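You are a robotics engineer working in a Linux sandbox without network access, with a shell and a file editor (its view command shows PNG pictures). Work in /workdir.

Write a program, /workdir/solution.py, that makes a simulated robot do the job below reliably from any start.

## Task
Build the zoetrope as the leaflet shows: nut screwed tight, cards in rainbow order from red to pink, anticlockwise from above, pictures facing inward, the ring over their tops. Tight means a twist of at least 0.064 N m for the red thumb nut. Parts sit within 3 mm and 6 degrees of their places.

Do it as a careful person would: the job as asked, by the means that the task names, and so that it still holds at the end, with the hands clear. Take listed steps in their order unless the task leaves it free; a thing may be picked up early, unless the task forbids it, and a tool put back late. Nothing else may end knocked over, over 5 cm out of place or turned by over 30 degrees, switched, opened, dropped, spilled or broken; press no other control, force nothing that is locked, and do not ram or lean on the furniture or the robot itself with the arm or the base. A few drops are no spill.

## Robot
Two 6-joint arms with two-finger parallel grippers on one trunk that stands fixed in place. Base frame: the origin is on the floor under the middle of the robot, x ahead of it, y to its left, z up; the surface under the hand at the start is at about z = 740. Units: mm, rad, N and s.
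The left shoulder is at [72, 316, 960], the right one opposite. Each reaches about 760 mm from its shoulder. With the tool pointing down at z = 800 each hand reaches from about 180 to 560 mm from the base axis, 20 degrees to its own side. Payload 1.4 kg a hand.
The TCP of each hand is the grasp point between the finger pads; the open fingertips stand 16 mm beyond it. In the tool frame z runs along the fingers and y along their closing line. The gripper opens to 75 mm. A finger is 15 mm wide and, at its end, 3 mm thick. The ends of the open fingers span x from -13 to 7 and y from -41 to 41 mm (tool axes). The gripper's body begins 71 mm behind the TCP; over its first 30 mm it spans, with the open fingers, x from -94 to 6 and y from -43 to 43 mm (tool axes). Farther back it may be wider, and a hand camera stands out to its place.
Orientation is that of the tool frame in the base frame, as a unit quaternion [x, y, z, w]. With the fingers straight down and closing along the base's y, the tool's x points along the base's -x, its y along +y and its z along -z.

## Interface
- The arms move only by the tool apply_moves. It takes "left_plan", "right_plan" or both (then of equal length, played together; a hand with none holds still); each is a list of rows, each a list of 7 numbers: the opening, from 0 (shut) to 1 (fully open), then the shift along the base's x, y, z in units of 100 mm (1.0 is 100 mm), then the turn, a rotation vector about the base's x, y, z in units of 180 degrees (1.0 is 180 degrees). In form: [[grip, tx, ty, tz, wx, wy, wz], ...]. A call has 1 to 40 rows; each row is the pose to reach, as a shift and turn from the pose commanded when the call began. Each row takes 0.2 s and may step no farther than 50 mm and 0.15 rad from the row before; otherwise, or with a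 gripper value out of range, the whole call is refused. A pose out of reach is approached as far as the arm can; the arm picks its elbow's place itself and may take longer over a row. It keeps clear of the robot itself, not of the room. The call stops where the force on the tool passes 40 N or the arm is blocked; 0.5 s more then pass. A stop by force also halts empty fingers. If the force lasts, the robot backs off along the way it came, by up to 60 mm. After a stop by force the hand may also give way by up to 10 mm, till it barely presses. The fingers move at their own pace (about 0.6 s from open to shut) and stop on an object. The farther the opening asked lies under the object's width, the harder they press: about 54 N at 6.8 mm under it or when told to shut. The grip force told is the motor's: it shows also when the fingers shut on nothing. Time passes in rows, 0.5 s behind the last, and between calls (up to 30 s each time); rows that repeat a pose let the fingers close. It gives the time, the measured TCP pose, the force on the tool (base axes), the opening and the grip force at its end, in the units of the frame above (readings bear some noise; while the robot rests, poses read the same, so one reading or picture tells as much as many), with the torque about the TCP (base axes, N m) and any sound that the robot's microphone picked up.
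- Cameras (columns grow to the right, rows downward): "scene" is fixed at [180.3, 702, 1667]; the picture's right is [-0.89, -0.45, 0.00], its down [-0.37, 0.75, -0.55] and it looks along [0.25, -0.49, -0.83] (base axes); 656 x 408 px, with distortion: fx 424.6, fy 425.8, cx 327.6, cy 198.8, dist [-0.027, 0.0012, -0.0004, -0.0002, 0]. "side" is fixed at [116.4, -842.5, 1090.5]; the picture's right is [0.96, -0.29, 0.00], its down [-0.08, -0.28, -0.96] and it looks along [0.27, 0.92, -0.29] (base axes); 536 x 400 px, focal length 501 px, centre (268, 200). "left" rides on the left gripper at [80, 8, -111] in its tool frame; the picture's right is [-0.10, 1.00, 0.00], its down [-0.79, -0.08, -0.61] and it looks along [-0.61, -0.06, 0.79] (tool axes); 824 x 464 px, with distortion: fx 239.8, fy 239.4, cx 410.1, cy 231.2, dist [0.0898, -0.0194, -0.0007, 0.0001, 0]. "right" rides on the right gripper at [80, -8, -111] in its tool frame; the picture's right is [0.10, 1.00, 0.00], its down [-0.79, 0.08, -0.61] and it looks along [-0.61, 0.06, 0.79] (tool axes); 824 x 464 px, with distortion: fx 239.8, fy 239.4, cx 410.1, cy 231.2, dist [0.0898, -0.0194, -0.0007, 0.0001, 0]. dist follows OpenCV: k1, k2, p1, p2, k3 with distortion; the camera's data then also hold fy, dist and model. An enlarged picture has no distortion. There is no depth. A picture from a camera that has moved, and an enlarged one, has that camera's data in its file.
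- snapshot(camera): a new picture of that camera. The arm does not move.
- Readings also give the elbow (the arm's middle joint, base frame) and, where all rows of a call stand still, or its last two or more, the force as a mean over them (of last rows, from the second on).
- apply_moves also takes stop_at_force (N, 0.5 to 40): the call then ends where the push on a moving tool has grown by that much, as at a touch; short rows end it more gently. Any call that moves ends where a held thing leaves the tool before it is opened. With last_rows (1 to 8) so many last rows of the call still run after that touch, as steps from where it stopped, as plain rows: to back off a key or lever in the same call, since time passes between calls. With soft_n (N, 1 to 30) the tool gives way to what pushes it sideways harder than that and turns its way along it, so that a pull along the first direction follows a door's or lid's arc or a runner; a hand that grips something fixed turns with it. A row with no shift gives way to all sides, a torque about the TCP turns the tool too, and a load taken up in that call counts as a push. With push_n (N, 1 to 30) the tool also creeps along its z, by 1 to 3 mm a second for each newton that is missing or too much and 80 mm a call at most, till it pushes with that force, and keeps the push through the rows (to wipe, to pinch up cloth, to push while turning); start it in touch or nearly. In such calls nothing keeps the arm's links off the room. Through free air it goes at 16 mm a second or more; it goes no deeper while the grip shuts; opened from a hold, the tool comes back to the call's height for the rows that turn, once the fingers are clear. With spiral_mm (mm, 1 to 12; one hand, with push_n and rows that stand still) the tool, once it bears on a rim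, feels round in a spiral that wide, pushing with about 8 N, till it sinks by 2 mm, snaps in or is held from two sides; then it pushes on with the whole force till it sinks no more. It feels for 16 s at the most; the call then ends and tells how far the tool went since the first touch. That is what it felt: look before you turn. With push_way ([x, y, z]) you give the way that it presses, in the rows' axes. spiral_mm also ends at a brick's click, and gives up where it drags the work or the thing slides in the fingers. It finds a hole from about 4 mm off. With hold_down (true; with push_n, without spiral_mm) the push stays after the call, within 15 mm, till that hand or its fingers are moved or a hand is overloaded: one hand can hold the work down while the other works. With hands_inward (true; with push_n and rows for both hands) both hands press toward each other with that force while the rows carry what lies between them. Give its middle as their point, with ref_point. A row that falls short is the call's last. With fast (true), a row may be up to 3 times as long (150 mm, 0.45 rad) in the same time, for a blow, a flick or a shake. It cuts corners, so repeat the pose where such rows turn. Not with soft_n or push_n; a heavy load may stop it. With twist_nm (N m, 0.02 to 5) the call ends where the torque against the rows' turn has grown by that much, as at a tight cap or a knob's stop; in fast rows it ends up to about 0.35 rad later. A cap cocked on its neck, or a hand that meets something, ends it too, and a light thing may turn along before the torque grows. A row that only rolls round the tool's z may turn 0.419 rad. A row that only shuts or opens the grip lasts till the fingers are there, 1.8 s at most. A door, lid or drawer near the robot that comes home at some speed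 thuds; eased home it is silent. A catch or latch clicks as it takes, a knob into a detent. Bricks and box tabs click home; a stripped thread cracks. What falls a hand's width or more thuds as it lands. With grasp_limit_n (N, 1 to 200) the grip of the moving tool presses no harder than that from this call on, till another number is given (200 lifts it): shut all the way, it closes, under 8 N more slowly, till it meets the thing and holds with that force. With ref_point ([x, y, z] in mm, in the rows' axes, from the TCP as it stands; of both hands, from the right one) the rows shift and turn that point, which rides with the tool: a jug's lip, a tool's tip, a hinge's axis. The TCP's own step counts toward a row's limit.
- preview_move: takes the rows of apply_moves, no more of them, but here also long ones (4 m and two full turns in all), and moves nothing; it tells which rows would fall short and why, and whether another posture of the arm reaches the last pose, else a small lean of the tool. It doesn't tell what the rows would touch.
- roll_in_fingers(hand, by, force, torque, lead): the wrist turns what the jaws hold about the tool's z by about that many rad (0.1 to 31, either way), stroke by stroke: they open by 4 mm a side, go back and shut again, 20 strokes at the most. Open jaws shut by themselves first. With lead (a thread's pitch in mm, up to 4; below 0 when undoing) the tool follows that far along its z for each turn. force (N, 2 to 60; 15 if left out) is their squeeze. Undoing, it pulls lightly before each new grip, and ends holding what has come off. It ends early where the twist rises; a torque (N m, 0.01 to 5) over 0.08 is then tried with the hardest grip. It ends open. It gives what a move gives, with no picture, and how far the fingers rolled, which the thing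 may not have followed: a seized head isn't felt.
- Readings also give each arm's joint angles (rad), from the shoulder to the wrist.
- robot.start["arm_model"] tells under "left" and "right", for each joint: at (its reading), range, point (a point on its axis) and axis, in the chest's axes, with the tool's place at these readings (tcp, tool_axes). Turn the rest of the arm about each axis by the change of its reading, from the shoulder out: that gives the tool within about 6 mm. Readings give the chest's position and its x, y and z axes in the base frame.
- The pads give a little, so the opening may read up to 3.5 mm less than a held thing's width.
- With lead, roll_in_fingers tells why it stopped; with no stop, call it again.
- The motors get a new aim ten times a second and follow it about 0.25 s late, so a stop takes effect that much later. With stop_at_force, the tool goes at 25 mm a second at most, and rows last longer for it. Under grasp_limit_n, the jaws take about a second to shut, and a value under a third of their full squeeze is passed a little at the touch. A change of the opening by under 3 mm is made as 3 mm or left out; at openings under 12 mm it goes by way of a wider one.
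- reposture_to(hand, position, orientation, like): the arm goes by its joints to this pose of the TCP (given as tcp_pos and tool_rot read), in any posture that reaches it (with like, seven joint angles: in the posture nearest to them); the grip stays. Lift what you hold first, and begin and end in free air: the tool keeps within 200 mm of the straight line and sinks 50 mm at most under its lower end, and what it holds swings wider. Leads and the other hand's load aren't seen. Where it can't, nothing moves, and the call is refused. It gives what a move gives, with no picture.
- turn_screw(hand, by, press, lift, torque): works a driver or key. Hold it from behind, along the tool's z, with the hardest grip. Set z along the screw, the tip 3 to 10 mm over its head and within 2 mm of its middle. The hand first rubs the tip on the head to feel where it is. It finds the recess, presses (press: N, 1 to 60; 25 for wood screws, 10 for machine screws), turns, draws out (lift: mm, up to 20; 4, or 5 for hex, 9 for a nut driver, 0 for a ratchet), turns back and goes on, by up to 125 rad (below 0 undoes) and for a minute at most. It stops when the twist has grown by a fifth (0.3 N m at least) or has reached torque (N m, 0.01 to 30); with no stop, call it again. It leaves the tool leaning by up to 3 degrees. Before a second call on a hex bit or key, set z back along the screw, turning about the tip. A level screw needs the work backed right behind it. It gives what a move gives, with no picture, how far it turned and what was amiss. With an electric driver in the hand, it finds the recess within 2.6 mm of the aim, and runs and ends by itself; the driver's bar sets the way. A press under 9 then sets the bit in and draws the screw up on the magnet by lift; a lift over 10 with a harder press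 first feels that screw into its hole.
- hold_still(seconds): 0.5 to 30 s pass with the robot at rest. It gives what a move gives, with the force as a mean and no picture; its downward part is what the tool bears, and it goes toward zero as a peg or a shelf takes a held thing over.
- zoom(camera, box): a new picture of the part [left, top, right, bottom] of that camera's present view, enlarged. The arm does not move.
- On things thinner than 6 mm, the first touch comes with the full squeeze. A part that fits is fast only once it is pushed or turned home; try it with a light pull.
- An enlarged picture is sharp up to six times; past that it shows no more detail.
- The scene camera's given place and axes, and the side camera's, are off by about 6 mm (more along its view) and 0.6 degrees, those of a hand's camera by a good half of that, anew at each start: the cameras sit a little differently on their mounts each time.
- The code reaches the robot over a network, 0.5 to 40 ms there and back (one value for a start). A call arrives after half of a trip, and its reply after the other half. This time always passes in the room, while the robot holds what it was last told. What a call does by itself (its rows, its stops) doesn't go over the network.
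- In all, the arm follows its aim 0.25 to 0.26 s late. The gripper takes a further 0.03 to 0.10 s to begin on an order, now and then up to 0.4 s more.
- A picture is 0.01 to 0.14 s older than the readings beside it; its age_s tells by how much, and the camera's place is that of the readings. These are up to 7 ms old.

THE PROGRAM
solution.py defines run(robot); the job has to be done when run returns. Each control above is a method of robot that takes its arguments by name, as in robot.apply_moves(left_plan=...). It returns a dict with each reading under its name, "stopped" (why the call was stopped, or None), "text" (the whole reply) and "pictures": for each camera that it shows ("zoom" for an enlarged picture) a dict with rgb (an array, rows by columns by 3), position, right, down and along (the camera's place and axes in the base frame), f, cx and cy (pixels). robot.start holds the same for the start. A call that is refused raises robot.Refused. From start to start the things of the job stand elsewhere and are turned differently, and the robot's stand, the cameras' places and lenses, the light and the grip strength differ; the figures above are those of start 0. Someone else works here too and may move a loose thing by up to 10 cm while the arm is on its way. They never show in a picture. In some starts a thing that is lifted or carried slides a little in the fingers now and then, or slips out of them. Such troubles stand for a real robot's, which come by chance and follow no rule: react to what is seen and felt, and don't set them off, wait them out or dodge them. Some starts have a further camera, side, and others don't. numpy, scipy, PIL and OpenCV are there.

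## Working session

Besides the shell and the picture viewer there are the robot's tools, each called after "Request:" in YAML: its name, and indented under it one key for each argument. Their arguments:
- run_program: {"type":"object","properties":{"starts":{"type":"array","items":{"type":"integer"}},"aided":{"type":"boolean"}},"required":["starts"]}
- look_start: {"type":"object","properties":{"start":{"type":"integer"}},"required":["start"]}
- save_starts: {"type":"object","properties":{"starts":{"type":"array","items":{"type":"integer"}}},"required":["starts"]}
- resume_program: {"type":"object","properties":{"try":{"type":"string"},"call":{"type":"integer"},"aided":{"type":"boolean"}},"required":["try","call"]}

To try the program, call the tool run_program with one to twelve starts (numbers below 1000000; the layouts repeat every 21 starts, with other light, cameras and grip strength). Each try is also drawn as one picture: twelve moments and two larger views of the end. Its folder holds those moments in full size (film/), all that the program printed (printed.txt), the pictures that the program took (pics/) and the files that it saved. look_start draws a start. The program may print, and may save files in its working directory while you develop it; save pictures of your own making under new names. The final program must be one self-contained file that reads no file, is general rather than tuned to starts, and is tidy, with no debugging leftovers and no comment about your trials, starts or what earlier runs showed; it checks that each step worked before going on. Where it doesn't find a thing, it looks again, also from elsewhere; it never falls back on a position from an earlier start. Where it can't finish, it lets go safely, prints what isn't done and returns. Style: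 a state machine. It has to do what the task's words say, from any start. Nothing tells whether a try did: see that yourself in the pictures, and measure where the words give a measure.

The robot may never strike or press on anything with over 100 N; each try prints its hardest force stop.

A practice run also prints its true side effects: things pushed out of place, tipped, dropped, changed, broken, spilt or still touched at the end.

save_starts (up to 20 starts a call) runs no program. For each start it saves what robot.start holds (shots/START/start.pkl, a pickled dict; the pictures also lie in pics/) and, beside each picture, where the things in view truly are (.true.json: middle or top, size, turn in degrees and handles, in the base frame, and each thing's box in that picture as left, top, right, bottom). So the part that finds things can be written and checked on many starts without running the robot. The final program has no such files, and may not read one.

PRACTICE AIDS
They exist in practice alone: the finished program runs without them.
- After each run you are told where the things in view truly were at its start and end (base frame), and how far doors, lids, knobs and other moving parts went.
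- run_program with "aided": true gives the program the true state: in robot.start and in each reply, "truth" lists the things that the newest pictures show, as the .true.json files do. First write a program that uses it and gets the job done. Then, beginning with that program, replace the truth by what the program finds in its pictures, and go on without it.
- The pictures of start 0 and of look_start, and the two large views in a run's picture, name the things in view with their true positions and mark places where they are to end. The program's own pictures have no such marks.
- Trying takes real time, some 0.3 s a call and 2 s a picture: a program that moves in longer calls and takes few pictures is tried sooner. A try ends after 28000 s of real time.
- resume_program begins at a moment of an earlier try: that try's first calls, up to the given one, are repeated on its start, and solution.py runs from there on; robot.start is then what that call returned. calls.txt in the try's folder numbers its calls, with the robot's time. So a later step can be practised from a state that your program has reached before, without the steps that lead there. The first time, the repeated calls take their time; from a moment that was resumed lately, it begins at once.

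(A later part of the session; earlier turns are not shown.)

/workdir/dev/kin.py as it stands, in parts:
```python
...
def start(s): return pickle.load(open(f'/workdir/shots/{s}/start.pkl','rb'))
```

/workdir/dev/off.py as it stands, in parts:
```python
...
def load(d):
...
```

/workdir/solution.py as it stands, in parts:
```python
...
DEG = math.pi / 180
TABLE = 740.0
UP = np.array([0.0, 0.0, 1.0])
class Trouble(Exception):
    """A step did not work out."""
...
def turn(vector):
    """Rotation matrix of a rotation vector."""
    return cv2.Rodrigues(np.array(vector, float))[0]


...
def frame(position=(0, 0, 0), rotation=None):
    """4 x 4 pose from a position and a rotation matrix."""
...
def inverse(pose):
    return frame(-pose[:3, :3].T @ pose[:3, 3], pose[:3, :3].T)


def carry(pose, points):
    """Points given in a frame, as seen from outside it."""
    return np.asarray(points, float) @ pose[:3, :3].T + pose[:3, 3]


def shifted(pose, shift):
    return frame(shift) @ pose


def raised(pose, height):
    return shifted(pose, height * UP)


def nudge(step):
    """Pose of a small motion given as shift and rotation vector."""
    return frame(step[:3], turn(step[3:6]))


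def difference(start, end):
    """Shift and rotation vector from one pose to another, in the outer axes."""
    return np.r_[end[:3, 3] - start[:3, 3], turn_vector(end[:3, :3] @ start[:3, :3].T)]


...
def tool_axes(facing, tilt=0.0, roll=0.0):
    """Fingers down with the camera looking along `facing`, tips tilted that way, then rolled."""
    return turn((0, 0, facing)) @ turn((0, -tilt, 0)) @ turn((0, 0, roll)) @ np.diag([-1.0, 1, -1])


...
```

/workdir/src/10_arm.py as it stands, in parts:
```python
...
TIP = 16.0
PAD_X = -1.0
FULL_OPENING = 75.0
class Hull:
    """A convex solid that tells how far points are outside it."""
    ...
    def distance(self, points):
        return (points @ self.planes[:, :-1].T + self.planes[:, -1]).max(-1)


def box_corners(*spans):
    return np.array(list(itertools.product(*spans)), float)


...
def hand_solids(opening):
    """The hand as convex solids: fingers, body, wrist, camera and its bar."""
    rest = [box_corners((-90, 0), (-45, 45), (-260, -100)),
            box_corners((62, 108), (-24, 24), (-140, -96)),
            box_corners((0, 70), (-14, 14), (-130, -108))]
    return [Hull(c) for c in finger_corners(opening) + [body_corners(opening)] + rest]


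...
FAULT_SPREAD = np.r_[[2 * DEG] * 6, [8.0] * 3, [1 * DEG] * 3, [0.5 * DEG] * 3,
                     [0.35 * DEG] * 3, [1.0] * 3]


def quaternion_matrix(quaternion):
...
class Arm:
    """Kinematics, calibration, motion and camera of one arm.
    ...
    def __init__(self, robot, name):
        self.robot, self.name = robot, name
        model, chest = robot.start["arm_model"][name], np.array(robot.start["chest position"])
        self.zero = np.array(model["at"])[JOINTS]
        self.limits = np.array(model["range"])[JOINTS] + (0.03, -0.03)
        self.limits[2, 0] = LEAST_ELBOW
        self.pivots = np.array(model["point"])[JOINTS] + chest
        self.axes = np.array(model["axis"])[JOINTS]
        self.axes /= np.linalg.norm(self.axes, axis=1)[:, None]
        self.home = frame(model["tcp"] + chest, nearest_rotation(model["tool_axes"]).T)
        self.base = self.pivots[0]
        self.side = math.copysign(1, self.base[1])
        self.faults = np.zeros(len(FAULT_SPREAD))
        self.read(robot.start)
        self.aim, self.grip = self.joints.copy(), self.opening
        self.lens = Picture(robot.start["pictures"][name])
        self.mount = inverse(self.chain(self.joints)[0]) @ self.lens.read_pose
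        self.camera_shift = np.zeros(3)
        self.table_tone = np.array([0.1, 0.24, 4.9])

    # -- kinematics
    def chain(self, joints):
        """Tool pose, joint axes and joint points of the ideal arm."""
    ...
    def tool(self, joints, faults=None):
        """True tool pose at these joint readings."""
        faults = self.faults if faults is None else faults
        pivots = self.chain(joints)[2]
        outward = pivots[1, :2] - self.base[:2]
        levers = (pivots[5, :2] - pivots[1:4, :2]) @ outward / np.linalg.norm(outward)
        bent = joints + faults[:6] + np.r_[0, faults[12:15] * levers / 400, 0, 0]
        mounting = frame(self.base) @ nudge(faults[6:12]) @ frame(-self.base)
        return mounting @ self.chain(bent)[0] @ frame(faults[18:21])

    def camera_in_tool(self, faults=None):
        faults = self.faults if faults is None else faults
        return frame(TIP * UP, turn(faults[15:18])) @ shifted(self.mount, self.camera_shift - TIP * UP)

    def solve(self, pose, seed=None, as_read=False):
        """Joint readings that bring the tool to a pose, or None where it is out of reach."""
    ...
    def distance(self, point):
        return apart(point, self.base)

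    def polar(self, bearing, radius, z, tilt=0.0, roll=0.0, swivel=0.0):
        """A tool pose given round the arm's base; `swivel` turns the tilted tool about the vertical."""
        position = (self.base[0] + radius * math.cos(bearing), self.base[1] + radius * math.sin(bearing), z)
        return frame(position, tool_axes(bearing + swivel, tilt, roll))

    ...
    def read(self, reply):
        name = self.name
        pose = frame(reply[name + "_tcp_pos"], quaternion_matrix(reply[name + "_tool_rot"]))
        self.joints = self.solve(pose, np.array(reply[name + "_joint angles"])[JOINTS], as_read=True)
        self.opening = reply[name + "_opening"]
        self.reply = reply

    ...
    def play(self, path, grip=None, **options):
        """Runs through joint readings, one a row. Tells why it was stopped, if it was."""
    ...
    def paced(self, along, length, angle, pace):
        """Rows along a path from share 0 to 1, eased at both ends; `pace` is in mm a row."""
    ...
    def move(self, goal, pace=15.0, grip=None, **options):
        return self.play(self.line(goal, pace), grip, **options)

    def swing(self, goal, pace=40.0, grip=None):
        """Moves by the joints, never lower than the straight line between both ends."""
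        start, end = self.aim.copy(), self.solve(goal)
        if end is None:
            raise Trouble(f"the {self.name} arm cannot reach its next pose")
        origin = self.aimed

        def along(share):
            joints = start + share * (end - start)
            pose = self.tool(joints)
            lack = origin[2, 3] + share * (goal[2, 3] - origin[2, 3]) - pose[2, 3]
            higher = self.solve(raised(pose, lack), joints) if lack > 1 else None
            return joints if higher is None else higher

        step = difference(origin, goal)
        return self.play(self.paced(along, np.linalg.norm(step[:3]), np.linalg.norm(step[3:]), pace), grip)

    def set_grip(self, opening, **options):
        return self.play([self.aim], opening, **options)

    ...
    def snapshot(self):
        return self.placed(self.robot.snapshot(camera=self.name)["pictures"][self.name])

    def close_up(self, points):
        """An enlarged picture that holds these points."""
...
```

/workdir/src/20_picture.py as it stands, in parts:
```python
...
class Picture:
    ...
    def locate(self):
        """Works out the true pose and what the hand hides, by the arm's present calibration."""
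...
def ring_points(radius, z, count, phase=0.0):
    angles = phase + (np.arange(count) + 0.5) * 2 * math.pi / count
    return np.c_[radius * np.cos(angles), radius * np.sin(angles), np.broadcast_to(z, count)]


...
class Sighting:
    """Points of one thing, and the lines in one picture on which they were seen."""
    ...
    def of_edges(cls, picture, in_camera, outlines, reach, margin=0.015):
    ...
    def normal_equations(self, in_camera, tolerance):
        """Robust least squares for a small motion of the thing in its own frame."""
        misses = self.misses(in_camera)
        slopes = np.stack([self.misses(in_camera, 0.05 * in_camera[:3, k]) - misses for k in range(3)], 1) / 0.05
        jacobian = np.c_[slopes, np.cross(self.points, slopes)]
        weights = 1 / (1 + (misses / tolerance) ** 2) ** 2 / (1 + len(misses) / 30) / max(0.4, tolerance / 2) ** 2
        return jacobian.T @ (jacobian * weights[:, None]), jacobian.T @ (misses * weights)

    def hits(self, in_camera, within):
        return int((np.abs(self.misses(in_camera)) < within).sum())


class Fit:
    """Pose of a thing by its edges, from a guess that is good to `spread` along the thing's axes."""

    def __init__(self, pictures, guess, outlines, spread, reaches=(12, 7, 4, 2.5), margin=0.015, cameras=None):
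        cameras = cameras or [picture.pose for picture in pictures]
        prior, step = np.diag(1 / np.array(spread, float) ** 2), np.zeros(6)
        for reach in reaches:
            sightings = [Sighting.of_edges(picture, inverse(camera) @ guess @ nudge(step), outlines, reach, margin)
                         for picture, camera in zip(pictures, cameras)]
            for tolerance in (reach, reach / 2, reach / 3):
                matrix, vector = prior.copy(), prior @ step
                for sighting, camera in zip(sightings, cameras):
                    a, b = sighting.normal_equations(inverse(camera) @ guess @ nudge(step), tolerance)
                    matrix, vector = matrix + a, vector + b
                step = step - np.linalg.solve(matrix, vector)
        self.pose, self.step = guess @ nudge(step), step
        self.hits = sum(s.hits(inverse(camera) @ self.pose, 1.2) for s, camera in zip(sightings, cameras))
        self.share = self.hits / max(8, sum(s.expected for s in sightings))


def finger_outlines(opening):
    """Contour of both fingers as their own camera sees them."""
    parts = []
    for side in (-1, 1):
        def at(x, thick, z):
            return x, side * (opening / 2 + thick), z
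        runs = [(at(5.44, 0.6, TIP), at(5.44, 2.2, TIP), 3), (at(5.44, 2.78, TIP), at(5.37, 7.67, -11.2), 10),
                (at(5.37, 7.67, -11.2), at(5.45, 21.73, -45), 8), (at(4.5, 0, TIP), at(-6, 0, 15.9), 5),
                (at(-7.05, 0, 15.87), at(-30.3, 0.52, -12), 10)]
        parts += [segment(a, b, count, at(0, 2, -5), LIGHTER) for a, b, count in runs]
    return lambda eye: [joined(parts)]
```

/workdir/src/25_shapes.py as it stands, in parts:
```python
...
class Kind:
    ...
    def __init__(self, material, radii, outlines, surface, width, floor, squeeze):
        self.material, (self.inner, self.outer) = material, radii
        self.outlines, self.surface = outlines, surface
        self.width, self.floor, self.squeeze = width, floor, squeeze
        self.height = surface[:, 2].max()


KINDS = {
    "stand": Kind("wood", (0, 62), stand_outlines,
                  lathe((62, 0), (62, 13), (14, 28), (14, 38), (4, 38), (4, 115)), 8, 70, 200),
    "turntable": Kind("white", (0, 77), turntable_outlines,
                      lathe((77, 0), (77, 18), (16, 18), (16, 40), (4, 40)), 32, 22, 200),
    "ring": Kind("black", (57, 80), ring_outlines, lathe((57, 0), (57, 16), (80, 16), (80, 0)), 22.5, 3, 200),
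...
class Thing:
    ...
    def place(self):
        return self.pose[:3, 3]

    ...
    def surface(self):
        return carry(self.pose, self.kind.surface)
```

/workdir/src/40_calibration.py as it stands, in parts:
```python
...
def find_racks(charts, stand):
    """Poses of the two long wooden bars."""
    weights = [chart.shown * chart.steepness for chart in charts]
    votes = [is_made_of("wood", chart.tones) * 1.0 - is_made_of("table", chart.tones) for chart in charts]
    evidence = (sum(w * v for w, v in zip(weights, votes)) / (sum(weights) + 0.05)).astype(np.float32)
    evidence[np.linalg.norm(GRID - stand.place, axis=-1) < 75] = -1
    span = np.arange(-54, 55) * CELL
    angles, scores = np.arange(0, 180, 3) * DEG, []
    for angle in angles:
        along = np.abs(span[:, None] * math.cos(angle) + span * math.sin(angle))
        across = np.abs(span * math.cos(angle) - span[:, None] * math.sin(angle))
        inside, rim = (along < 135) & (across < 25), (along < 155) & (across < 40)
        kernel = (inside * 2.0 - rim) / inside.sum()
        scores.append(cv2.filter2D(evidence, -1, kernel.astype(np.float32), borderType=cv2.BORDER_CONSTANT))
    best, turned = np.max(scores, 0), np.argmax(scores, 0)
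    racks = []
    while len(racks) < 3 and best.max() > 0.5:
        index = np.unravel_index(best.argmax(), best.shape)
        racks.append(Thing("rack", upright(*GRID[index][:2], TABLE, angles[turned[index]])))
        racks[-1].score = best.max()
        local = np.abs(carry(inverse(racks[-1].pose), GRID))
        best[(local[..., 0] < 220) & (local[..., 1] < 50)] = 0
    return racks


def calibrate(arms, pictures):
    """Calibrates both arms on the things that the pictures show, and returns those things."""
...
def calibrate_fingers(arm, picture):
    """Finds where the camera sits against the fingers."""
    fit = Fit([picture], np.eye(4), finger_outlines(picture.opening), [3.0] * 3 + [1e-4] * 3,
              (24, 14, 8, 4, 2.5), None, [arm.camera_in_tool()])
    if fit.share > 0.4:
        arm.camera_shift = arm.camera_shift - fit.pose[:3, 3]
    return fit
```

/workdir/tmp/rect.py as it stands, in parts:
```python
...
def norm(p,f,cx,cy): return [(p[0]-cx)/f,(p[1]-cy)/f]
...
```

View /workdir/tmp/m.png

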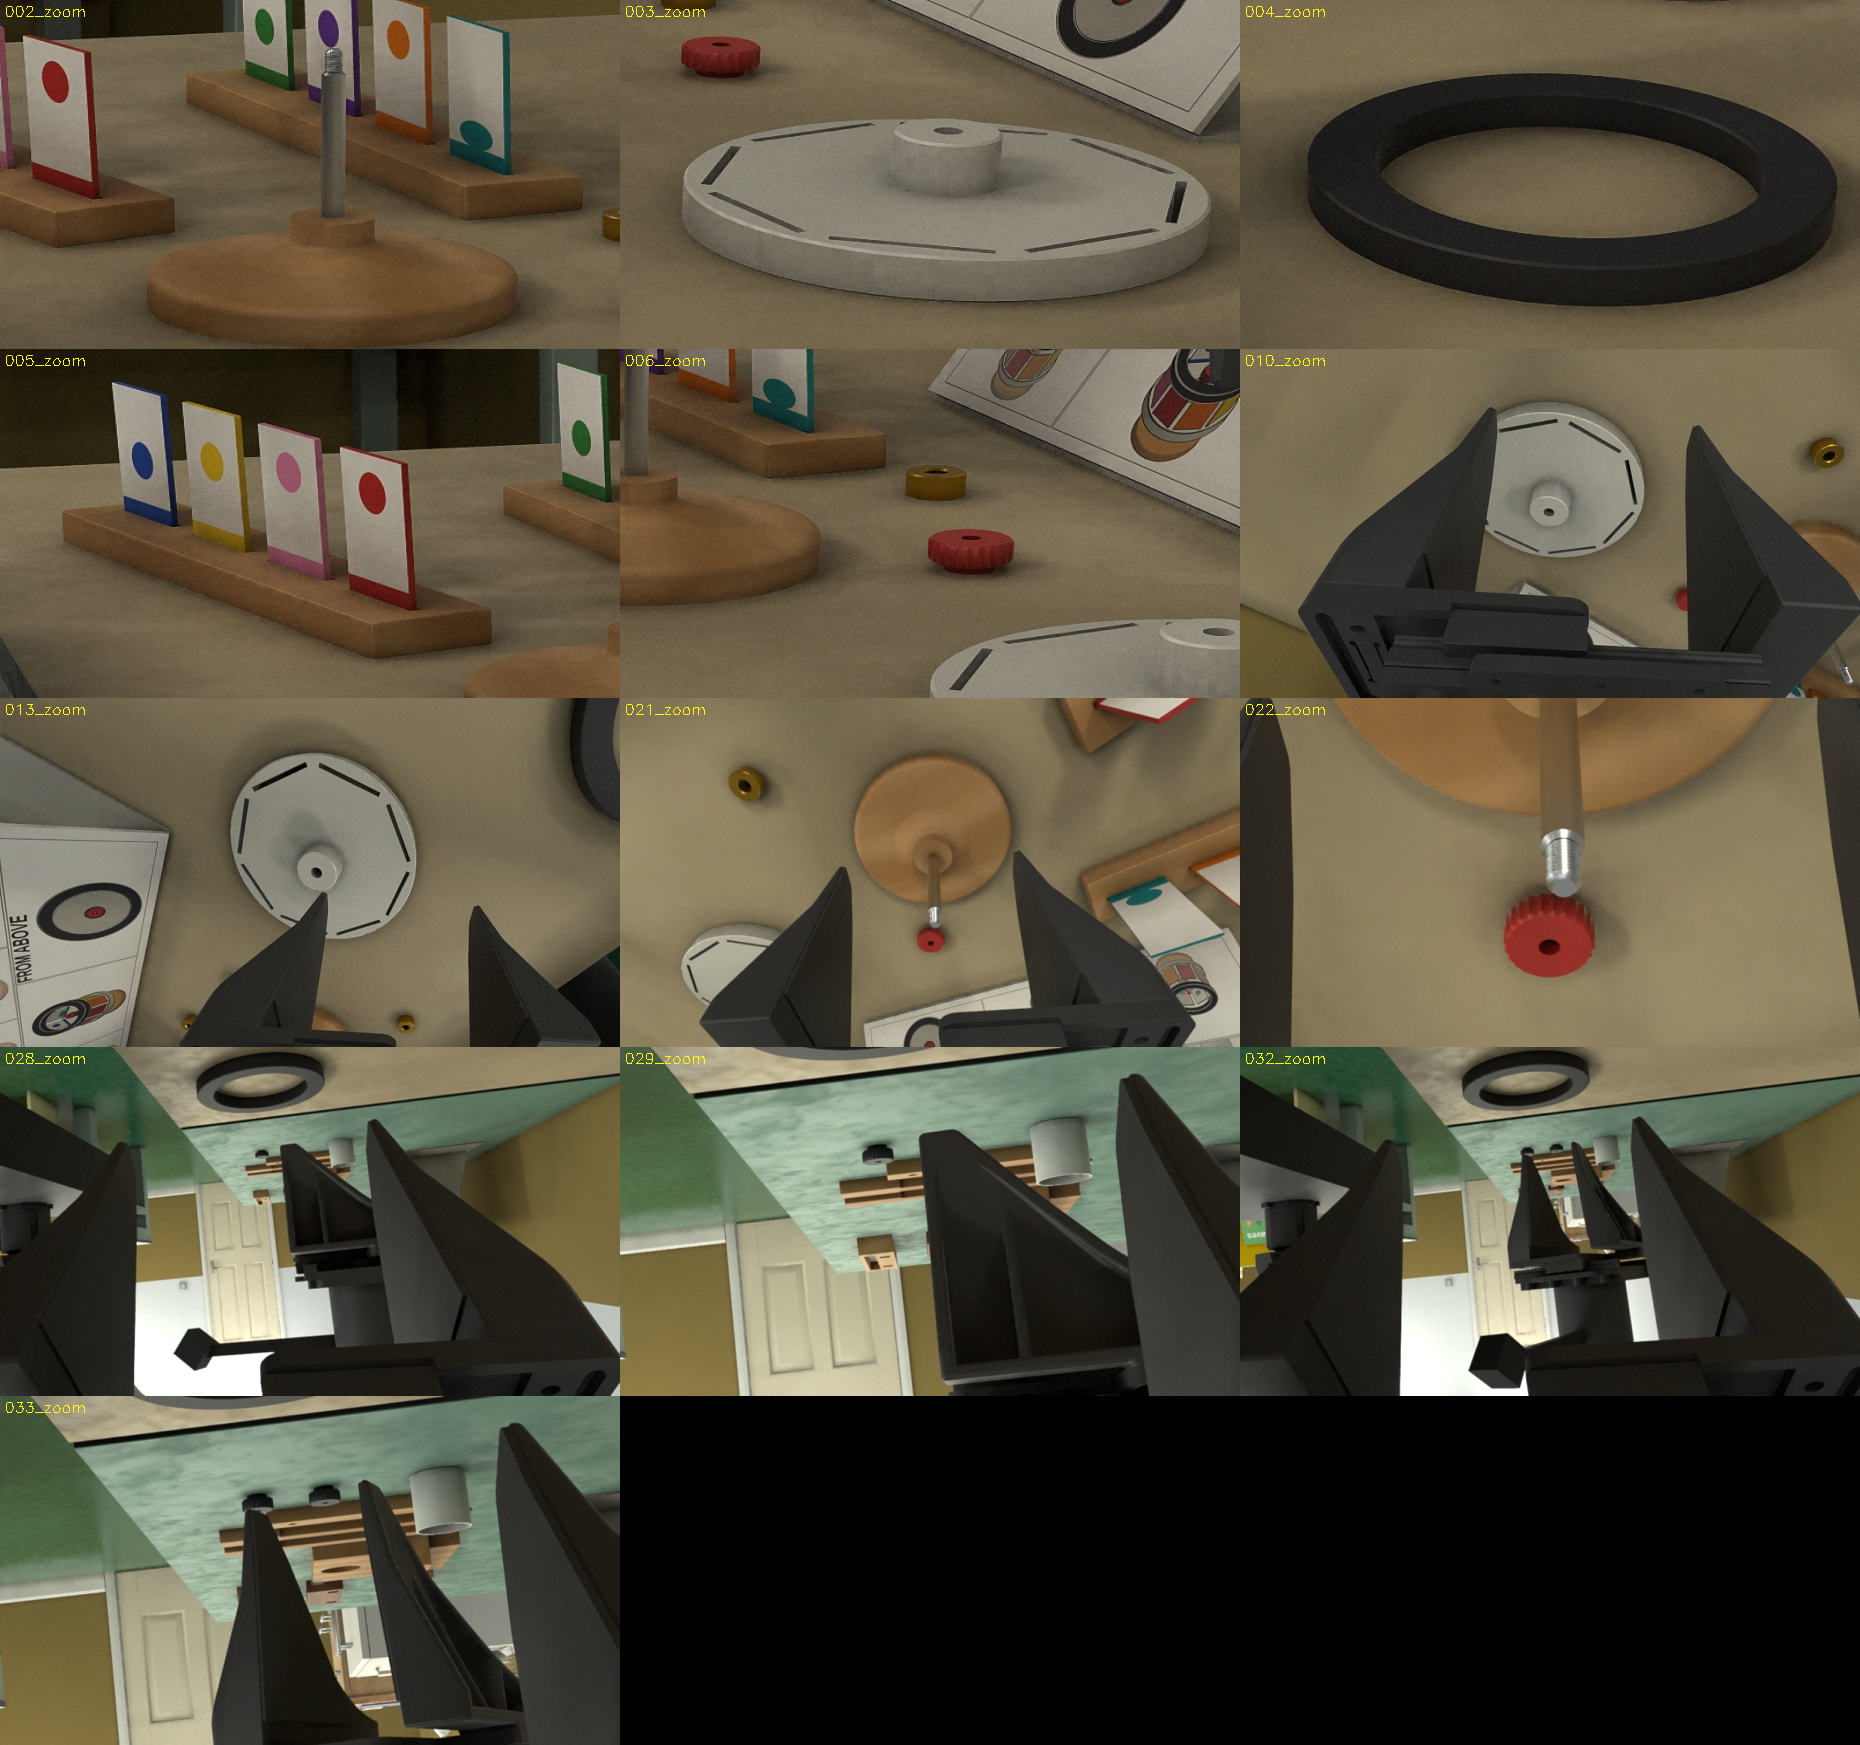

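```bash
cd /workdir && python3 - <<'E'
s=open('src/10_arm.py').read()
old=s[s.index("    def swing(self"):s.index("    def set_grip")]
new='''    def move_by(self, shift, pace=8.0, grip=None, **options):
        return self.move(shifted(self.aimed, shift), pace, grip, **options)

    def steer(self, goal, pace=8.0, **options):
        """Moves so that the tool itself, which trails its aim, comes to a pose."""
        step, aimed = difference(self.pose, goal), self.aimed
        return self.move(frame(aimed[:3, 3] + step[:3], turn(step[3:]) @ aimed[:3, :3]), pace, **options)

    def settle(self, goal, within=0.6):
        for _ in range(3):
            step = difference(self.pose, goal)
            if np.linalg.norm(step[:3]) < within and np.linalg.norm(step[3:]) < within * DEG:
                return
            self.steer(goal)

    def above(self, joints, height):
        """Joint readings for the tool raised to a height, drawn in as far as its reach demands."""
        pose = self.tool(joints)
        pose[2, 3] = max(pose[2, 3], height)
        inward = np.r_[self.base[:2] - pose[:2, 3], 0] / self.distance(pose[:3, 3])
        for pull in range(0, 260, 15):
            found = self.solve(shifted(pose, pull * inward), joints)
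            if found is not None:
                return found
        return joints

    def through(self, stations, pace=38.0):
        """Rows from the aimed joint readings by way of others."""
        stations = np.array([self.aim] + stations)
        poses = [self.chain(joints)[0] for joints in stations]
        steps = np.array([difference(a, b) for a, b in zip(poses, poses[1:])])
        rows = np.maximum(np.linalg.norm(steps[:, :3], axis=1) / pace, np.linalg.norm(steps[:, 3:], axis=1) / 0.14)
        marks = np.r_[0, np.cumsum(rows + 1e-6)]

        def along(share):
            return np.array([np.interp(share * marks[-1], marks, column) for column in stations.T])

        return self.paced(along, marks[-1] * pace, 0.0, pace)

'''
s=s.replace(old,new)
s=s.replace("        self.camera_shift = np.zeros(3)\n","        self.camera_shift = np.zeros(3)\n        self.load, self.hold = None, None\n",1)
s=s.replace("""        bent = joints + faults[:6] + np.r_[0, faults[12:15] * levers / 400, 0, 0]""","""        bent = joints + faults[:6] + np.r_[0, (USUAL_SAG + faults[12:15]) * levers / 400, 0, 0]""")
s=s.replace("""[0.35 * DEG] * 3, [1.0] * 3]
""","""[0.35 * DEG] * 3, [1.0] * 3]
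USUAL_SAG = np.array([0.2, 0.6, 0.5]) * DEG
""")
open('src/10_arm.py','w').write(s)

s=open('src/20_picture.py').read()
old=s[s.index("class Fit:"):s.index("def finger_outlines")]
new='''class Fit:
    """Pose of a thing by its edges, from a guess that is good to `spread` along the thing's axes.

    The edges are first sought within `reach` mm. `share` is the part of them that was met.
    """

    def __init__(self, picture, guess, outlines, spread, reach, margin=0.015, camera=None):
        in_camera = inverse(picture.pose if camera is None else camera) @ guess
        middle = np.vstack([outline.points for outline in outlines(inverse(in_camera)[:3, 3])]).mean(0)
        scale = picture.focal[0] / np.linalg.norm(carry(in_camera, middle))
        prior, step = np.diag(1 / np.array(spread, float) ** 2), np.zeros(6)
        for pixels in np.geomspace(max(3.0, reach * scale), 2.5, 5):
            sighting = Sighting.of_edges(picture, in_camera @ nudge(step), outlines, pixels, margin)
            for tolerance in (pixels, pixels / 2, pixels / 3):
                matrix, vector = sighting.normal_equations(in_camera @ nudge(step), tolerance)
                step = step - np.linalg.solve(matrix + prior, vector + prior @ step)
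        self.pose, self.step = guess @ nudge(step), step
        self.share = sighting.hits(in_camera @ nudge(step), max(1.2, 0.3 * scale)) / max(8, sighting.expected)


'''
s=s.replace(old,new)
open('src/20_picture.py','w').write(s)
s=open('src/40_calibration.py').read()
s=s.replace("""    fit = Fit([picture], np.eye(4), finger_outlines(picture.opening), [3.0] * 3 + [1e-4] * 3,
              (24, 14, 8, 4, 2.5), None, [arm.camera_in_tool()])""","""    fit = Fit(picture, np.eye(4), finger_outlines(picture.opening), [3.0] * 3 + [1e-4] * 3, 6, None,
              arm.camera_in_tool())""")
s=s.replace("while len(racks) < 3 and","while len(racks) < 2 and")
open('src/40_calibration.py','w').write(s)
E
cat > src/50_bench.py <<'E'
# ---------------------------------------------------------------- moving among the things

# Views of the survey: bearing from the arm's base toward its own side, radius, height, tilt, roll.
SURVEY = {
    "left": [(28, 360, 1000, 0, 0), (12, 450, 930, 0, -90), (0, 450, 950, 10, 0), (0, 330, 1010, 0, 0),
             (-30, 400, 925, 0, 85), (-28, 450, 950, 10, 20), (-38, 330, 1000, -5, 0), (-48, 440, 950, 0, -40),
             (-22, 440, 925, 0, -80)],
    "right": [(5, 330, 1010, 0, 0), (-5, 440, 925, 0, 85), (-12, 450, 950, 10, 0), (-32, 330, 1000, -5, 0),
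              (-42, 470, 950, 15, -10), (-48, 440, 950, 0, -40), (-22, 440, 925, 0, -80)],
}


class Bench:
    """The things on the table, and ways for the hands among them."""

    def __init__(self, arms):
        self.arms, self.things = arms, []

    def named(self, name):
        return [thing for thing in self.things if thing.name == name]

    def obstacles(self, skip=()):
        held = [arm.load for arm in self.arms]
        return np.vstack([np.zeros((1, 3))] + [t.surface for t in self.things if t not in skip and t not in held])

    @staticmethod
    def gap(solids, pose, obstacles):
        """Least distance of solids that ride on the tool from the table and the obstacles."""
        near = carry(inverse(pose), obstacles[np.linalg.norm(obstacles - pose[:3, 3], axis=1) < 280])
        gaps = [carry(pose, solid.corners)[:, 2].min() - TABLE for solid in solids]
        return min(gaps + [solid.distance(near).min() for solid in solids if len(near)])

    def travel(self, arm, goal, grip=None):
        """Takes the hand and its load to a pose by the lowest way that is clear."""
        end = arm.solve(goal)
        if end is None:
            raise Trouble(f"the {arm.name} arm cannot reach its next pose")
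        self.park(self.arms[1 - self.arms.index(arm)])
        solids, obstacles = hand_solids(max(arm.opening, grip or 0)), self.obstacles()
        if arm.load:
            solids.append(Hull(carry(arm.hold, arm.load.kind.corners)))
        margin = min(15.0, *(self.gap(solids, arm.tool(joints), obstacles) - 1.5 for joints in (arm.aim, end)))
        lowest = min(arm.aimed[2, 3], goal[2, 3])
        for lift in (0, 30, 60, 90, 120, 160, 200, 250):
            stations = [arm.above(joints, lowest + lift) for joints in (arm.aim, end)] + [end]
            if all(self.gap(solids, arm.tool(joints), obstacles) > margin for joints in arm.through(stations, 12)):
                break
        arm.parked = False
        if arm.play(arm.through(stations), grip):
            raise Trouble(f"the {arm.name} hand was stopped on its way")

    def park(self, arm):
        if not arm.parked:
            arm.parked = True
            goal = arm.solve(arm.polar(arm.side * 45 * DEG, 300, 1000))
            arm.play(arm.through([arm.above(arm.aim, 990), goal]))

    def survey(self):
        pictures = []
        for arm in self.arms:
            for bearing, radius, z, tilt, roll in SURVEY[arm.name]:
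                self.travel(arm, arm.polar(arm.side * bearing * DEG, radius, z, tilt * DEG, arm.side * roll * DEG),
                            FULL_OPENING)
                pictures.append(arm.snapshot())
            fit = calibrate_fingers(arm, arm.close_up(carry(arm.pose, box_corners((-20, 8), (-62, 62), (-45, 28)))))
            print(arm.name, "camera shift", arm.camera_shift.round(1), "share", round(fit.share, 2))
        for picture in pictures:
            picture.locate()
        self.things = calibrate(self.arms, pictures)
        return pictures


def grasp_pose(thing, facing, tilt, pose=None):
    """The tool pose that takes an upright round thing by its middle."""
    pose = thing.pose if pose is None else pose
    rotation = tool_axes(facing, tilt)
    bite = 6.0 if thing.kind.height < 20 else 10.0
    middle = rotation @ (PAD_X, 0, TIP - bite)
    lowest = (box_corners((-7.1, 5.5), (0,), (TIP,)) @ rotation.T)[:, 2].min()
    return frame(carry(pose, thing.kind.floor * UP) - (middle[0], middle[1], lowest), rotation)
E
python3 - <<'E'
s=open('/workdir/src/10_arm.py').read()
s=s.replace("self.load, self.hold = None, None","self.load, self.hold, self.parked = None, None, False")
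open('/workdir/src/10_arm.py','w').write(s)
s=open('/workdir/src/25_shapes.py').read()
s=s.replace("        self.height = surface[:, 2].max()\n","""        self.height = surface[:, 2].max()
        self.corners = (box_corners(*zip(surface.min(0), surface.max(0))) if outlines in (None, rack_outlines) else
                        np.vstack([ring_points(1.04 * self.outer, z, 12) for z in (0, self.height)]))
""")
open('/workdir/src/25_shapes.py','w').write(s)
E
cat > dev/rec.py <<'E'


# ---- development recorder
import pickle as _pk, base64 as _b64, zlib as _zl, io as _io
np.set_printoptions(precision=2, suppress=True, linewidth=170)
class Recorder:
    def __init__(s,robot,n=0):
        s._r=robot; s.start=robot.start; s.Refused=robot.Refused; s.log=[]; s.n=n; s.truth=[]; s.t=0; s.note(robot.start)
    def note(s,r):
        if r.get('truth'): s.truth=r['truth']
    def __getattr__(s,name):
        if name.startswith('__'): raise AttributeError(name)
        f=getattr(s._r,name)
        def call(**kw):
            r=f(**kw); s.n+=1; s.note(r)
            if r.get('stopped'): print('   [call %d] STOPPED'%s.n,r['stopped'])
            extra=[l for l in r.get('text','').split('\n') if name not in('zoom','snapshot') and not l.startswith(('left_','right_','t:','chest','left joints allow','right joints allow'))]
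            if extra: print('   [call %d %s]'%(s.n,name),' / '.join(extra)[:400])
            s.log.append((name,kw,{k:(v if k!='pictures' else {c:{a:b for a,b in p.items() if a!='rgb'} for c,p in v.items()}) for k,v in r.items()}))
            if 't' in r: s.t=r['t']
            return r
        return call
    def dump(s):
        _pk.dump(({k:v for k,v in s.start.items()},s.log),open('calls.pkl','wb'))
def _classes():
    return {k:v for k,v in globals().items() if isinstance(v,type)}
def freeze(obj):
    """plain-data copy of the program's objects"""
    memo={}; C={v:k for k,v in _classes().items()}
    def go(o):
        if isinstance(o,Recorder): return ('#robot',)
        if isinstance(o,Kind): return ('#kind',[k for k,v in KINDS.items() if v is o][0])
        if type(o) in C:
            if id(o) in memo: return ('#ref',id(o))
            memo[id(o)]=1
            return ('#obj',id(o),C[type(o)],{k:go(v) for k,v in o.__dict__.items() if k not in('image','reply','blind') and not callable(v)})
        if isinstance(o,(list,tuple,set)): return ('#seq',type(o).__name__,[go(v) for v in o])
        if isinstance(o,dict): return ('#dict',[(go(k),go(v)) for k,v in o.items()])
        return ('#val',o)
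    return _pk.dumps(go(obj))
def thaw(blob,robot):
    memo={}; C=_classes()
    def go(t):
        if t[0]=='#robot': return robot
        if t[0]=='#kind': return KINDS[t[1]]
        if t[0]=='#ref': return memo[t[1]]
        if t[0]=='#obj':
            o=memo[t[1]]=C[t[2]].__new__(C[t[2]])
            for k,v in t[3].items(): setattr(o,k,go(v))
            return o
        if t[0]=='#seq': return {'list':list,'tuple':tuple,'set':set}[t[1]](go(v) for v in t[2])
        if t[0]=='#dict': return {go(k):go(v) for k,v in t[1]}
        return t[1]
    return go(_pk.loads(blob))
def checkpoint(robot,obj,label):
    open('ck_%04d.pkl'%robot.n,'wb').write(freeze(obj)); print('== checkpoint %d t=%.0f %s'%(robot.n,robot.t,label))
CHECKPOINT=None
E
cat > dev/build.py <<'E'
"""build.py script.py [checkpoint file] -> solution.py"""
import sys,glob,base64,zlib,os,re
os.chdir('/workdir')
s='\n\n'.join(open(f).read() for f in sorted(glob.glob('src/*.py')))+open('dev/rec.py').read()
if len(sys.argv)>2:
    n=int(re.findall(r'ck_(\d+)',sys.argv[2])[0])
    s+='CHECKPOINT=(%d,_zl.decompress(_b64.b64decode(%r)))\n'%(n,base64.b64encode(zlib.compress(open(sys.argv[2],'rb').read())))
s+=open(sys.argv[1]).read()
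compile(s,'solution.py','exec'); open('solution.py','w').write(s); print(len(s.split('\n')),'lines')
E
cat > dev/e6.py <<'E'
def F(arm): return np.array(arm.reply[arm.name+'_wrist_force'])
def look(arm,thing,spread=(6,6,3,.01,.01,1e-4),reach=8,pad=14):
    pts=thing.surface; lo,hi=pts.min(0)-pad,pts.max(0)+pad
    p=arm.close_up(box_corners(*zip(lo,hi)) if thing.kind.outer<20 else np.vstack([pts,carry(thing.pose,ring_points(thing.kind.outer+pad,5,12))]))
    f=Fit(p,thing.pose,thing.kind.outlines,spread,reach)
    print('  look',arm.robot.n,thing.name,'step',f.step[:3],f.step[3:]/DEG,'share %.2f'%f.share)
    if f.share>.5: thing.pose=f.pose
    return p
def pick(B,arm,thing,facing,tilt,extra=18,hover=35):
    G=grasp_pose(thing,facing,tilt)
    back=lambda G: raised(G,max(hover,thing.kind.height-thing.kind.floor+15)) 
    B.travel(arm,back(G),thing.kind.width+extra+10)
    look(arm,thing)
    G=grasp_pose(thing,facing,tilt)
    arm.steer(back(G)); arm.grip=thing.kind.width+extra; arm.steer(G); arm.settle(G)
    print('  at grasp err',difference(arm.pose,G)[:3],'F',F(arm))
    arm.set_grip(0,grasp_limit_n=thing.kind.squeeze)
    print('  closed',arm.opening,arm.reply[arm.name+'_grasp_force'],'err',difference(arm.pose,G)[:3],'F',F(arm))
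    arm.load=thing; arm.hold=inverse(arm.pose)@thing.pose; arm.hold[1,3]=0
    arm.move_by(30*UP); print('  lifted',arm.opening,'sag',difference(arm.aimed,arm.pose)[:3],'F',F(arm))
    inhand(arm)
def inhand(arm):
    t=arm.load; t.pose=arm.pose@arm.hold
    p=look(arm,t,(2,2,2,.02,.02,1e-4),3,8); arm.hold=inverse(p.tool)@t.pose
def release(arm,up=40,extra=14):
    t=arm.load; t.pose=arm.pose@arm.hold; arm.load=None
    arm.set_grip(t.kind.width+extra); arm.move_by(up*UP)
def tool_for(arm,place,facing,tilt):
    """tool pose with the load upright at a place"""
    R=tool_axes(facing,tilt); axis=R@arm.hold[:3,2]; R=turn(np.cross(axis,UP))@R
    return frame(np.array(place)-R@arm.hold[:3,3],R)
def main(robot,B):
    L,R=B.arms
    stand=B.named('stand')[0]
    W=np.array([400,110,TABLE])
    pick(B,L,stand,L.bearing(stand.place),0)
    B.travel(L,tool_for(L,W+25*UP,L.bearing(W),0)); inhand(L)
    G=tool_for(L,W,L.bearing(W),0); L.steer(raised(G,5)); 
    for i in range(4): L.move_by(-2*UP); print('  down',(L.pose@L.hold)[:3,3],F(L))
    release(L,70); look(L,stand)
    checkpoint(robot,B,'stand moved')
def run(robot):
    robot=Recorder(robot,CHECKPOINT[0] if CHECKPOINT else 0)
    try:
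        if CHECKPOINT: B=thaw(CHECKPOINT[1],robot)
        else:
            B=Bench([Arm(robot,n) for n in('left','right')]); B.survey()
            for t in B.things: print(t.name,t.place)
            checkpoint(robot,B,'surveyed')
        main(robot,B)
    finally: robot.dump()
E
sed -i 's/W=np.array(\[400,110,TABLE\])/W=np.array([440,130,TABLE])/' dev/e6.py; python3 dev/build.py dev/e6.py
```

```text
1137 lines
```

Request:
run_program:
  starts: [0]

```text
start 0: the program crashed; ended at 0 s after 0 calls; force stops 0; side effects: none; picture: runs/010_start0/film.png
truly, at the start (base frame, mm): spindle stand middle [438.0, 203.0, 797.0], turned 95.0 degrees; brass collar middle [349.0, 91.0, 746.0], turned 175.0 degrees; brass collar middle [573.0, 270.0, 746.0], turned 45.0 degrees; slotted turntable middle [531.0, -40.0, 760.0], turned -79.0 degrees; red picture card middle [380.0, 351.0, 788.0], turned 106.0 degrees; orange picture card middle [533.0, 417.0, 788.0], turned 98.0 degrees; yellow picture card middle [344.0, 478.0, 788.0], turned 106.0 degrees; green picture card middle [516.0, 547.0, 788.0], turned 98.0 degrees; teal picture card middle [542.0, 351.0, 788.0], turned 98.0 degrees; blue picture card middle [326.0, 541.0, 788.0], turned 106.0 degrees; purple picture card middle [524.0, 482.0, 788.0], turned 98.0 degrees; pink picture card middle [362.0, 414.0, 788.0], turned 106.0 degrees; black rim ring middle [381.0, -277.0, 748.0], turned 42.0 degrees; red thumb nut middle [542.0, 161.0, 747.0], turned 49.0 degrees; card rack middle [355.0, 446.0, 749.0], turned -74.0 degrees; card rack middle [530.0, 450.0, 749.0], turned -82.0 degrees
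truly, at the end (base frame, mm): spindle stand middle [438.0, 203.0, 797.0], turned 95.0 degrees; brass collar middle [349.0, 91.0, 746.0], turned 175.0 degrees; brass collar middle [573.0, 270.0, 746.0], turned 45.0 degrees; slotted turntable middle [531.0, -40.0, 760.0], turned -79.0 degrees; red picture card middle [380.0, 351.0, 788.0], turned 106.0 degrees; orange picture card middle [533.0, 417.0, 788.0], turned 98.0 degrees; yellow picture card middle [344.0, 478.0, 788.0], turned 106.0 degrees; green picture card middle [516.0, 547.0, 788.0], turned 98.0 degrees; teal picture card middle [542.0, 351.0, 788.0], turned 98.0 degrees; blue picture card middle [326.0, 541.0, 788.0], turned 106.0 degrees; purple picture card middle [524.0, 482.0, 788.0], turned 98.0 degrees; pink picture card middle [362.0, 414.0, 788.0], turned 106.0 degrees; black rim ring middle [381.0, -277.0, 748.0], turned 42.0 degrees; red thumb nut middle [542.0, 161.0, 747.0], turned 49.0 degrees; card rack middle [355.0, 446.0, 749.0], turned -74.0 degrees; card rack middle [530.0, 450.0, 749.0], turned -82.0 degrees
Traceback (most recent call last):
  File "solution.py", line 1132, in run
    B=Bench([Arm(robot,n) for n in('left','right')]); B.survey()
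                                                      ~~~~~~~~^^
  File "solution.py", line 1010, in survey
    self.travel(arm, arm.polar(arm.side * bearing * DEG, radius, z, tilt * DEG, arm.side * roll * DEG),
    ~~~~~~~~~~~^^^^^^^^^^^^^^^^^^^^^^^^^^^^^^^^^^^^^^^^^^^^^^^^^^^^^^^^^^^^^^^^^^^^^^^^^^^^^^^^^^^^^^^^
  File "solution.py", line 985, in travel
    raise Trouble(f"the {arm.name} arm cannot reach its next pose")
<run_path>.Trouble: the left arm cannot reach its next pose
```

```bash
cd /workdir && cat > tmp/o9.py <<'E'
exec(open('/workdir/dev/off.py').read())
arms,pics,log=load('runs/009_start0')
a=arms['left']; a.faults*=0
def reach(z,tilt,sw,roll=0):
    ok=[r for r in range(180,700,10) if a.solve(a.polar(-.4,r,z,tilt*DEG,roll*DEG,sw*DEG)) is not None]
    return (ok[0],ok[-1]) if ok else None
for z in(860,900,930,960,980,1000,1020):
    print('z',z,[('sw%d t%d'%(sw,t),reach(z,t,sw)) for sw,t in((0,0),(0,5),(0,10),(0,-10),(45,0),(90,0),(112,0))])
E
python3 tmp/o9.py
```

```text
z 860 [('sw0 t0', (180, 460)), ('sw0 t5', (180, 480)), ('sw0 t10', (180, 500)), ('sw0 t-10', (180, 410)), ('sw45 t0', (180, 480)), ('sw90 t0', (180, 510)), ('sw112 t0', (180, 520))]
z 900 [('sw0 t0', (180, 450)), ('sw0 t5', (180, 470)), ('sw0 t10', (180, 490)), ('sw0 t-10', (180, 390)), ('sw45 t0', (180, 460)), ('sw90 t0', (180, 490)), ('sw112 t0', (180, 500))]
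z 930 [('sw0 t0', (180, 420)), ('sw0 t5', (180, 450)), ('sw0 t10', (180, 480)), ('sw0 t-10', (180, 360)), ('sw45 t0', (180, 440)), ('sw90 t0', (180, 470)), ('sw112 t0', (180, 480))]
z 960 [('sw0 t0', (180, 400)), ('sw0 t5', (180, 430)), ('sw0 t10', (180, 460)), ('sw0 t-10', (180, 310)), ('sw45 t0', (180, 410)), ('sw90 t0', (180, 440)), ('sw112 t0', (180, 450))]
z 980 [('sw0 t0', (180, 370)), ('sw0 t5', (180, 410)), ('sw0 t10', (180, 450)), ('sw0 t-10', (180, 270)), ('sw45 t0', (180, 380)), ('sw90 t0', (180, 410)), ('sw112 t0', (180, 430))]
z 1000 [('sw0 t0', (180, 340)), ('sw0 t5', (180, 390)), ('sw0 t10', (180, 430)), ('sw0 t-10', None), ('sw45 t0', (180, 350)), ('sw90 t0', (180, 380)), ('sw112 t0', (180, 400))]
z 1020 [('sw0 t0', (180, 280)), ('sw0 t5', (180, 350)), ('sw0 t10', (180, 400)), ('sw0 t-10', None), ('sw45 t0', (180, 290)), ('sw90 t0', (210, 320)), ('sw112 t0', (220, 340))]
```

```bash
cd /workdir && python3 - <<'E'
s=open('src/10_arm.py').read()
old=s[s.index("    def above(self"):s.index("    def through(")]
new='''    def drawn_in(self, pose, seed=None):
        """Joint readings for a pose, drawn toward the base as far as the reach demands."""
        inward = np.r_[self.base[:2] - pose[:2, 3], 0] / self.distance(pose[:3, 3])
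        for pull in range(0, 260, 15):
            joints = self.solve(shifted(pose, pull * inward), seed)
            if joints is not None:
                return joints
        return seed

    def above(self, joints, height):
        pose = self.tool(joints)
        return self.drawn_in(raised(pose, max(0.0, height - pose[2, 3])), joints)

'''
s=s.replace(old,new)
open('src/10_arm.py','w').write(s)
s=open('src/50_bench.py').read()
old=s[s.index("SURVEY = {"):s.index("class Bench")]
new='''SURVEY = {
    "left": [(28, 360, 1000, 5, 0), (12, 450, 930, 0, -90), (0, 450, 950, 10, 0), (0, 330, 1000, 0, 0),
             (-30, 400, 925, 0, 85), (-28, 450, 950, 10, 20), (-38, 330, 990, 0, 0), (-48, 430, 930, 0, -40),
             (-22, 440, 925, 0, -80)],
    "right": [(5, 330, 1000, 0, 0), (-5, 440, 925, 0, 85), (-12, 450, 950, 10, 0), (-32, 330, 990, 0, 0),
              (-42, 470, 950, 15, -10), (-48, 430, 930, 0, -40), (-22, 440, 925, 0, -80)],
}


'''
s=s.replace(old,new)
s=s.replace("""                self.travel(arm, arm.polar(arm.side * bearing * DEG, radius, z, tilt * DEG, arm.side * roll * DEG),
                            FULL_OPENING)
""","""                view = arm.polar(arm.side * bearing * DEG, radius, z, tilt * DEG, arm.side * roll * DEG)
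                self.travel(arm, arm.tool(arm.drawn_in(view)), FULL_OPENING)
""")
s=s.replace("goal = arm.solve(arm.polar(arm.side * 45 * DEG, 300, 1000))","goal = arm.drawn_in(arm.polar(arm.side * 45 * DEG, 300, 990))")
open('src/50_bench.py','w').write(s)
E
python3 dev/build.py dev/e6.py
```

```text
1139 lines
```

Request:
run_program:
  starts: [0]

```text
start 0: the program ran to its end; ended at 83 s after 57 calls; force stops 0; side effects: none; picture: runs/011_start0/film.png
truly, at the start (base frame, mm): spindle stand middle [438.0, 203.0, 797.0], turned 95.0 degrees; brass collar middle [349.0, 91.0, 746.0], turned 175.0 degrees; brass collar middle [573.0, 270.0, 746.0], turned 45.0 degrees; slotted turntable middle [531.0, -40.0, 760.0], turned -79.0 degrees; red picture card middle [380.0, 351.0, 788.0], turned 106.0 degrees; orange picture card middle [533.0, 417.0, 788.0], turned 98.0 degrees; yellow picture card middle [344.0, 478.0, 788.0], turned 106.0 degrees; green picture card middle [516.0, 547.0, 788.0], turned 98.0 degrees; teal picture card middle [542.0, 351.0, 788.0], turned 98.0 degrees; blue picture card middle [326.0, 541.0, 788.0], turned 106.0 degrees; purple picture card middle [524.0, 482.0, 788.0], turned 98.0 degrees; pink picture card middle [362.0, 414.0, 788.0], turned 106.0 degrees; black rim ring middle [381.0, -277.0, 748.0], turned 42.0 degrees; red thumb nut middle [542.0, 161.0, 747.0], turned 49.0 degrees; card rack middle [355.0, 446.0, 749.0], turned -74.0 degrees; card rack middle [530.0, 450.0, 749.0], turned -82.0 degrees
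truly, at the end (base frame, mm): spindle stand middle [445.0, 134.0, 797.0], turned 86.0 degrees; brass collar middle [349.0, 91.0, 746.0], turned 175.0 degrees; brass collar middle [573.0, 270.0, 746.0], turned 45.0 degrees; slotted turntable middle [531.0, -40.0, 760.0], turned -79.0 degrees; red picture card middle [380.0, 351.0, 788.0], turned 106.0 degrees; orange picture card middle [533.0, 417.0, 788.0], turned 98.0 degrees; yellow picture card middle [344.0, 478.0, 788.0], turned 106.0 degrees; green picture card middle [516.0, 547.0, 788.0], turned 98.0 degrees; teal picture card middle [542.0, 351.0, 788.0], turned 98.0 degrees; blue picture card middle [326.0, 541.0, 788.0], turned 106.0 degrees; purple picture card middle [524.0, 482.0, 788.0], turned 98.0 degrees; pink picture card middle [362.0, 414.0, 788.0], turned 106.0 degrees; black rim ring middle [381.0, -277.0, 748.0], turned 42.0 degrees; red thumb nut middle [542.0, 161.0, 747.0], turned 49.0 degrees; leaflet middle [742.0, 237.0, 873.0], turned -88.0 degrees; card rack middle [355.0, 446.0, 749.0], turned -74.0 degrees
left camera shift [-2.4 -1.6 -2.6] share 0.97
right camera shift [ 2.1 -2.1 -5.3] share 0.92
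stand [432.17 197.71 740.  ]
turntable [519.99 -44.13 740.  ]
ring [ 368.86 -279.21  740.  ]
nut [534.71 155.31 740.  ]
collar [341.72  89.3  740.  ]
collar [567.14 263.18 740.  ]
rack [352.45 441.38 740.  ]
rack [526.74 442.   740.  ]
== checkpoint 36 t=50 surveyed
  look 39 stand step [ 1.72  0.79 -1.83] [ 0.34 -0.19  0.  ] share 0.89
  at grasp err [-0.07 -0.19  0.47] F [ 1.5  0.3 -1. ]
  closed 7.5 53.9 err [-0.07 -0.3   0.57] F [-0.6 -0.1 -0.5]
  lifted 7.5 sag [ 1.77 -1.31 -4.31] F [ 1.  -0.1 -5.9]
  look 47 stand step [ 0.37 -0.48  0.13] [-0.2  -0.13  0.  ] share 0.95
  look 49 stand step [-0.34 -0.12 -0.2 ] [-0.32  0.16 -0.  ] share 0.98
  down [439.14 129.76 744.31] [ 0.   0.7 -3.5]
  down [438.8  130.3  741.53] [-4.1  1.5 -3.4]
  down [439.67 129.68 738.72] [-1.8  0.5 -3.6]
  down [439.88 130.18 738.33] [-1.3  0.8 -0.9]
  look 57 stand step [-1.06 -0.09 -0.27] [ 0.14  0.05 -0.  ] share 0.94
== checkpoint 57 t=83 stand moved
```

```bash
cd /workdir && python3 - <<'E'
s=open('dev/e6.py').read()
common=s[:s.index("def main(")]; tail=s[s.index("def run(robot)"):]
open('dev/common.py','w').write(common+tail)
s=open('dev/build.py').read()
s=s.replace("s+=open(sys.argv[1]).read()","s+=(open('dev/common.py').read() if '/e' in sys.argv[1] else '')+open(sys.argv[1]).read()")
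open('dev/build.py','w').write(s)
E
cat > dev/e7.py <<'E'
def lower(arm,to,step=3):
    while (arm.pose@arm.hold)[2,3]>to+1:
        z=(arm.pose@arm.hold)[2,3]
        arm.move_by(-min(step,z-to)*UP); p=(arm.pose@arm.hold)[:3,3]
        print('  down',p,'lag',difference(arm.aimed,arm.pose)[:3],'F',F(arm))
        if difference(arm.aimed,arm.pose)[2]>6: return False
    return True
def main(robot,B):
    L,R=B.arms
    stand=B.named('stand')[0]; S=stand.place.copy()
    c=B.named('collar')[0]
    pick(B,L,c,L.bearing(c.place),0)
    face=L.bearing(S)
    out=np.array([math.cos(face),math.sin(face),0])
    B.travel(L,tool_for(L,S+128*UP+10*out,face,0)); inhand(L); look(L,stand); S=stand.place.copy()
    L.settle(tool_for(L,S+119*UP,face,0)); 
    L.close_up(carry(L.pose,box_corners((-15,15),(-20,20),(0,50))))
    ok=lower(L,S[2]+95,4); L.close_up(carry(L.pose,box_corners((-15,15),(-20,20),(0,50))))
    if ok: L.move_by(-30*UP); lower(L,S[2]+45,10)
    release(L,85); c.pose=frame(S+38*UP); look(L,stand)
    checkpoint(robot,B,'collar on')
    t=B.named('turntable')[0]
    pick(B,L,t,L.bearing(t.place),28*DEG)
    B.travel(L,tool_for(L,S+130*UP+70*out,face,28*DEG)); inhand(L); look(L,stand); S=stand.place.copy()
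    L.settle(tool_for(L,S+120*UP,face,28*DEG)); inhand(L);  L.settle(tool_for(L,S+120*UP,face,28*DEG))
    L.snapshot()
    checkpoint(robot,B,'turntable over')
    ok=lower(L,S[2]+51,4)
    L.snapshot()
    checkpoint(robot,B,'turntable lowered')
E
python3 dev/build.py dev/e7.py runs/011_start0/ck_0057.pkl
```

```text
1160 lines
```

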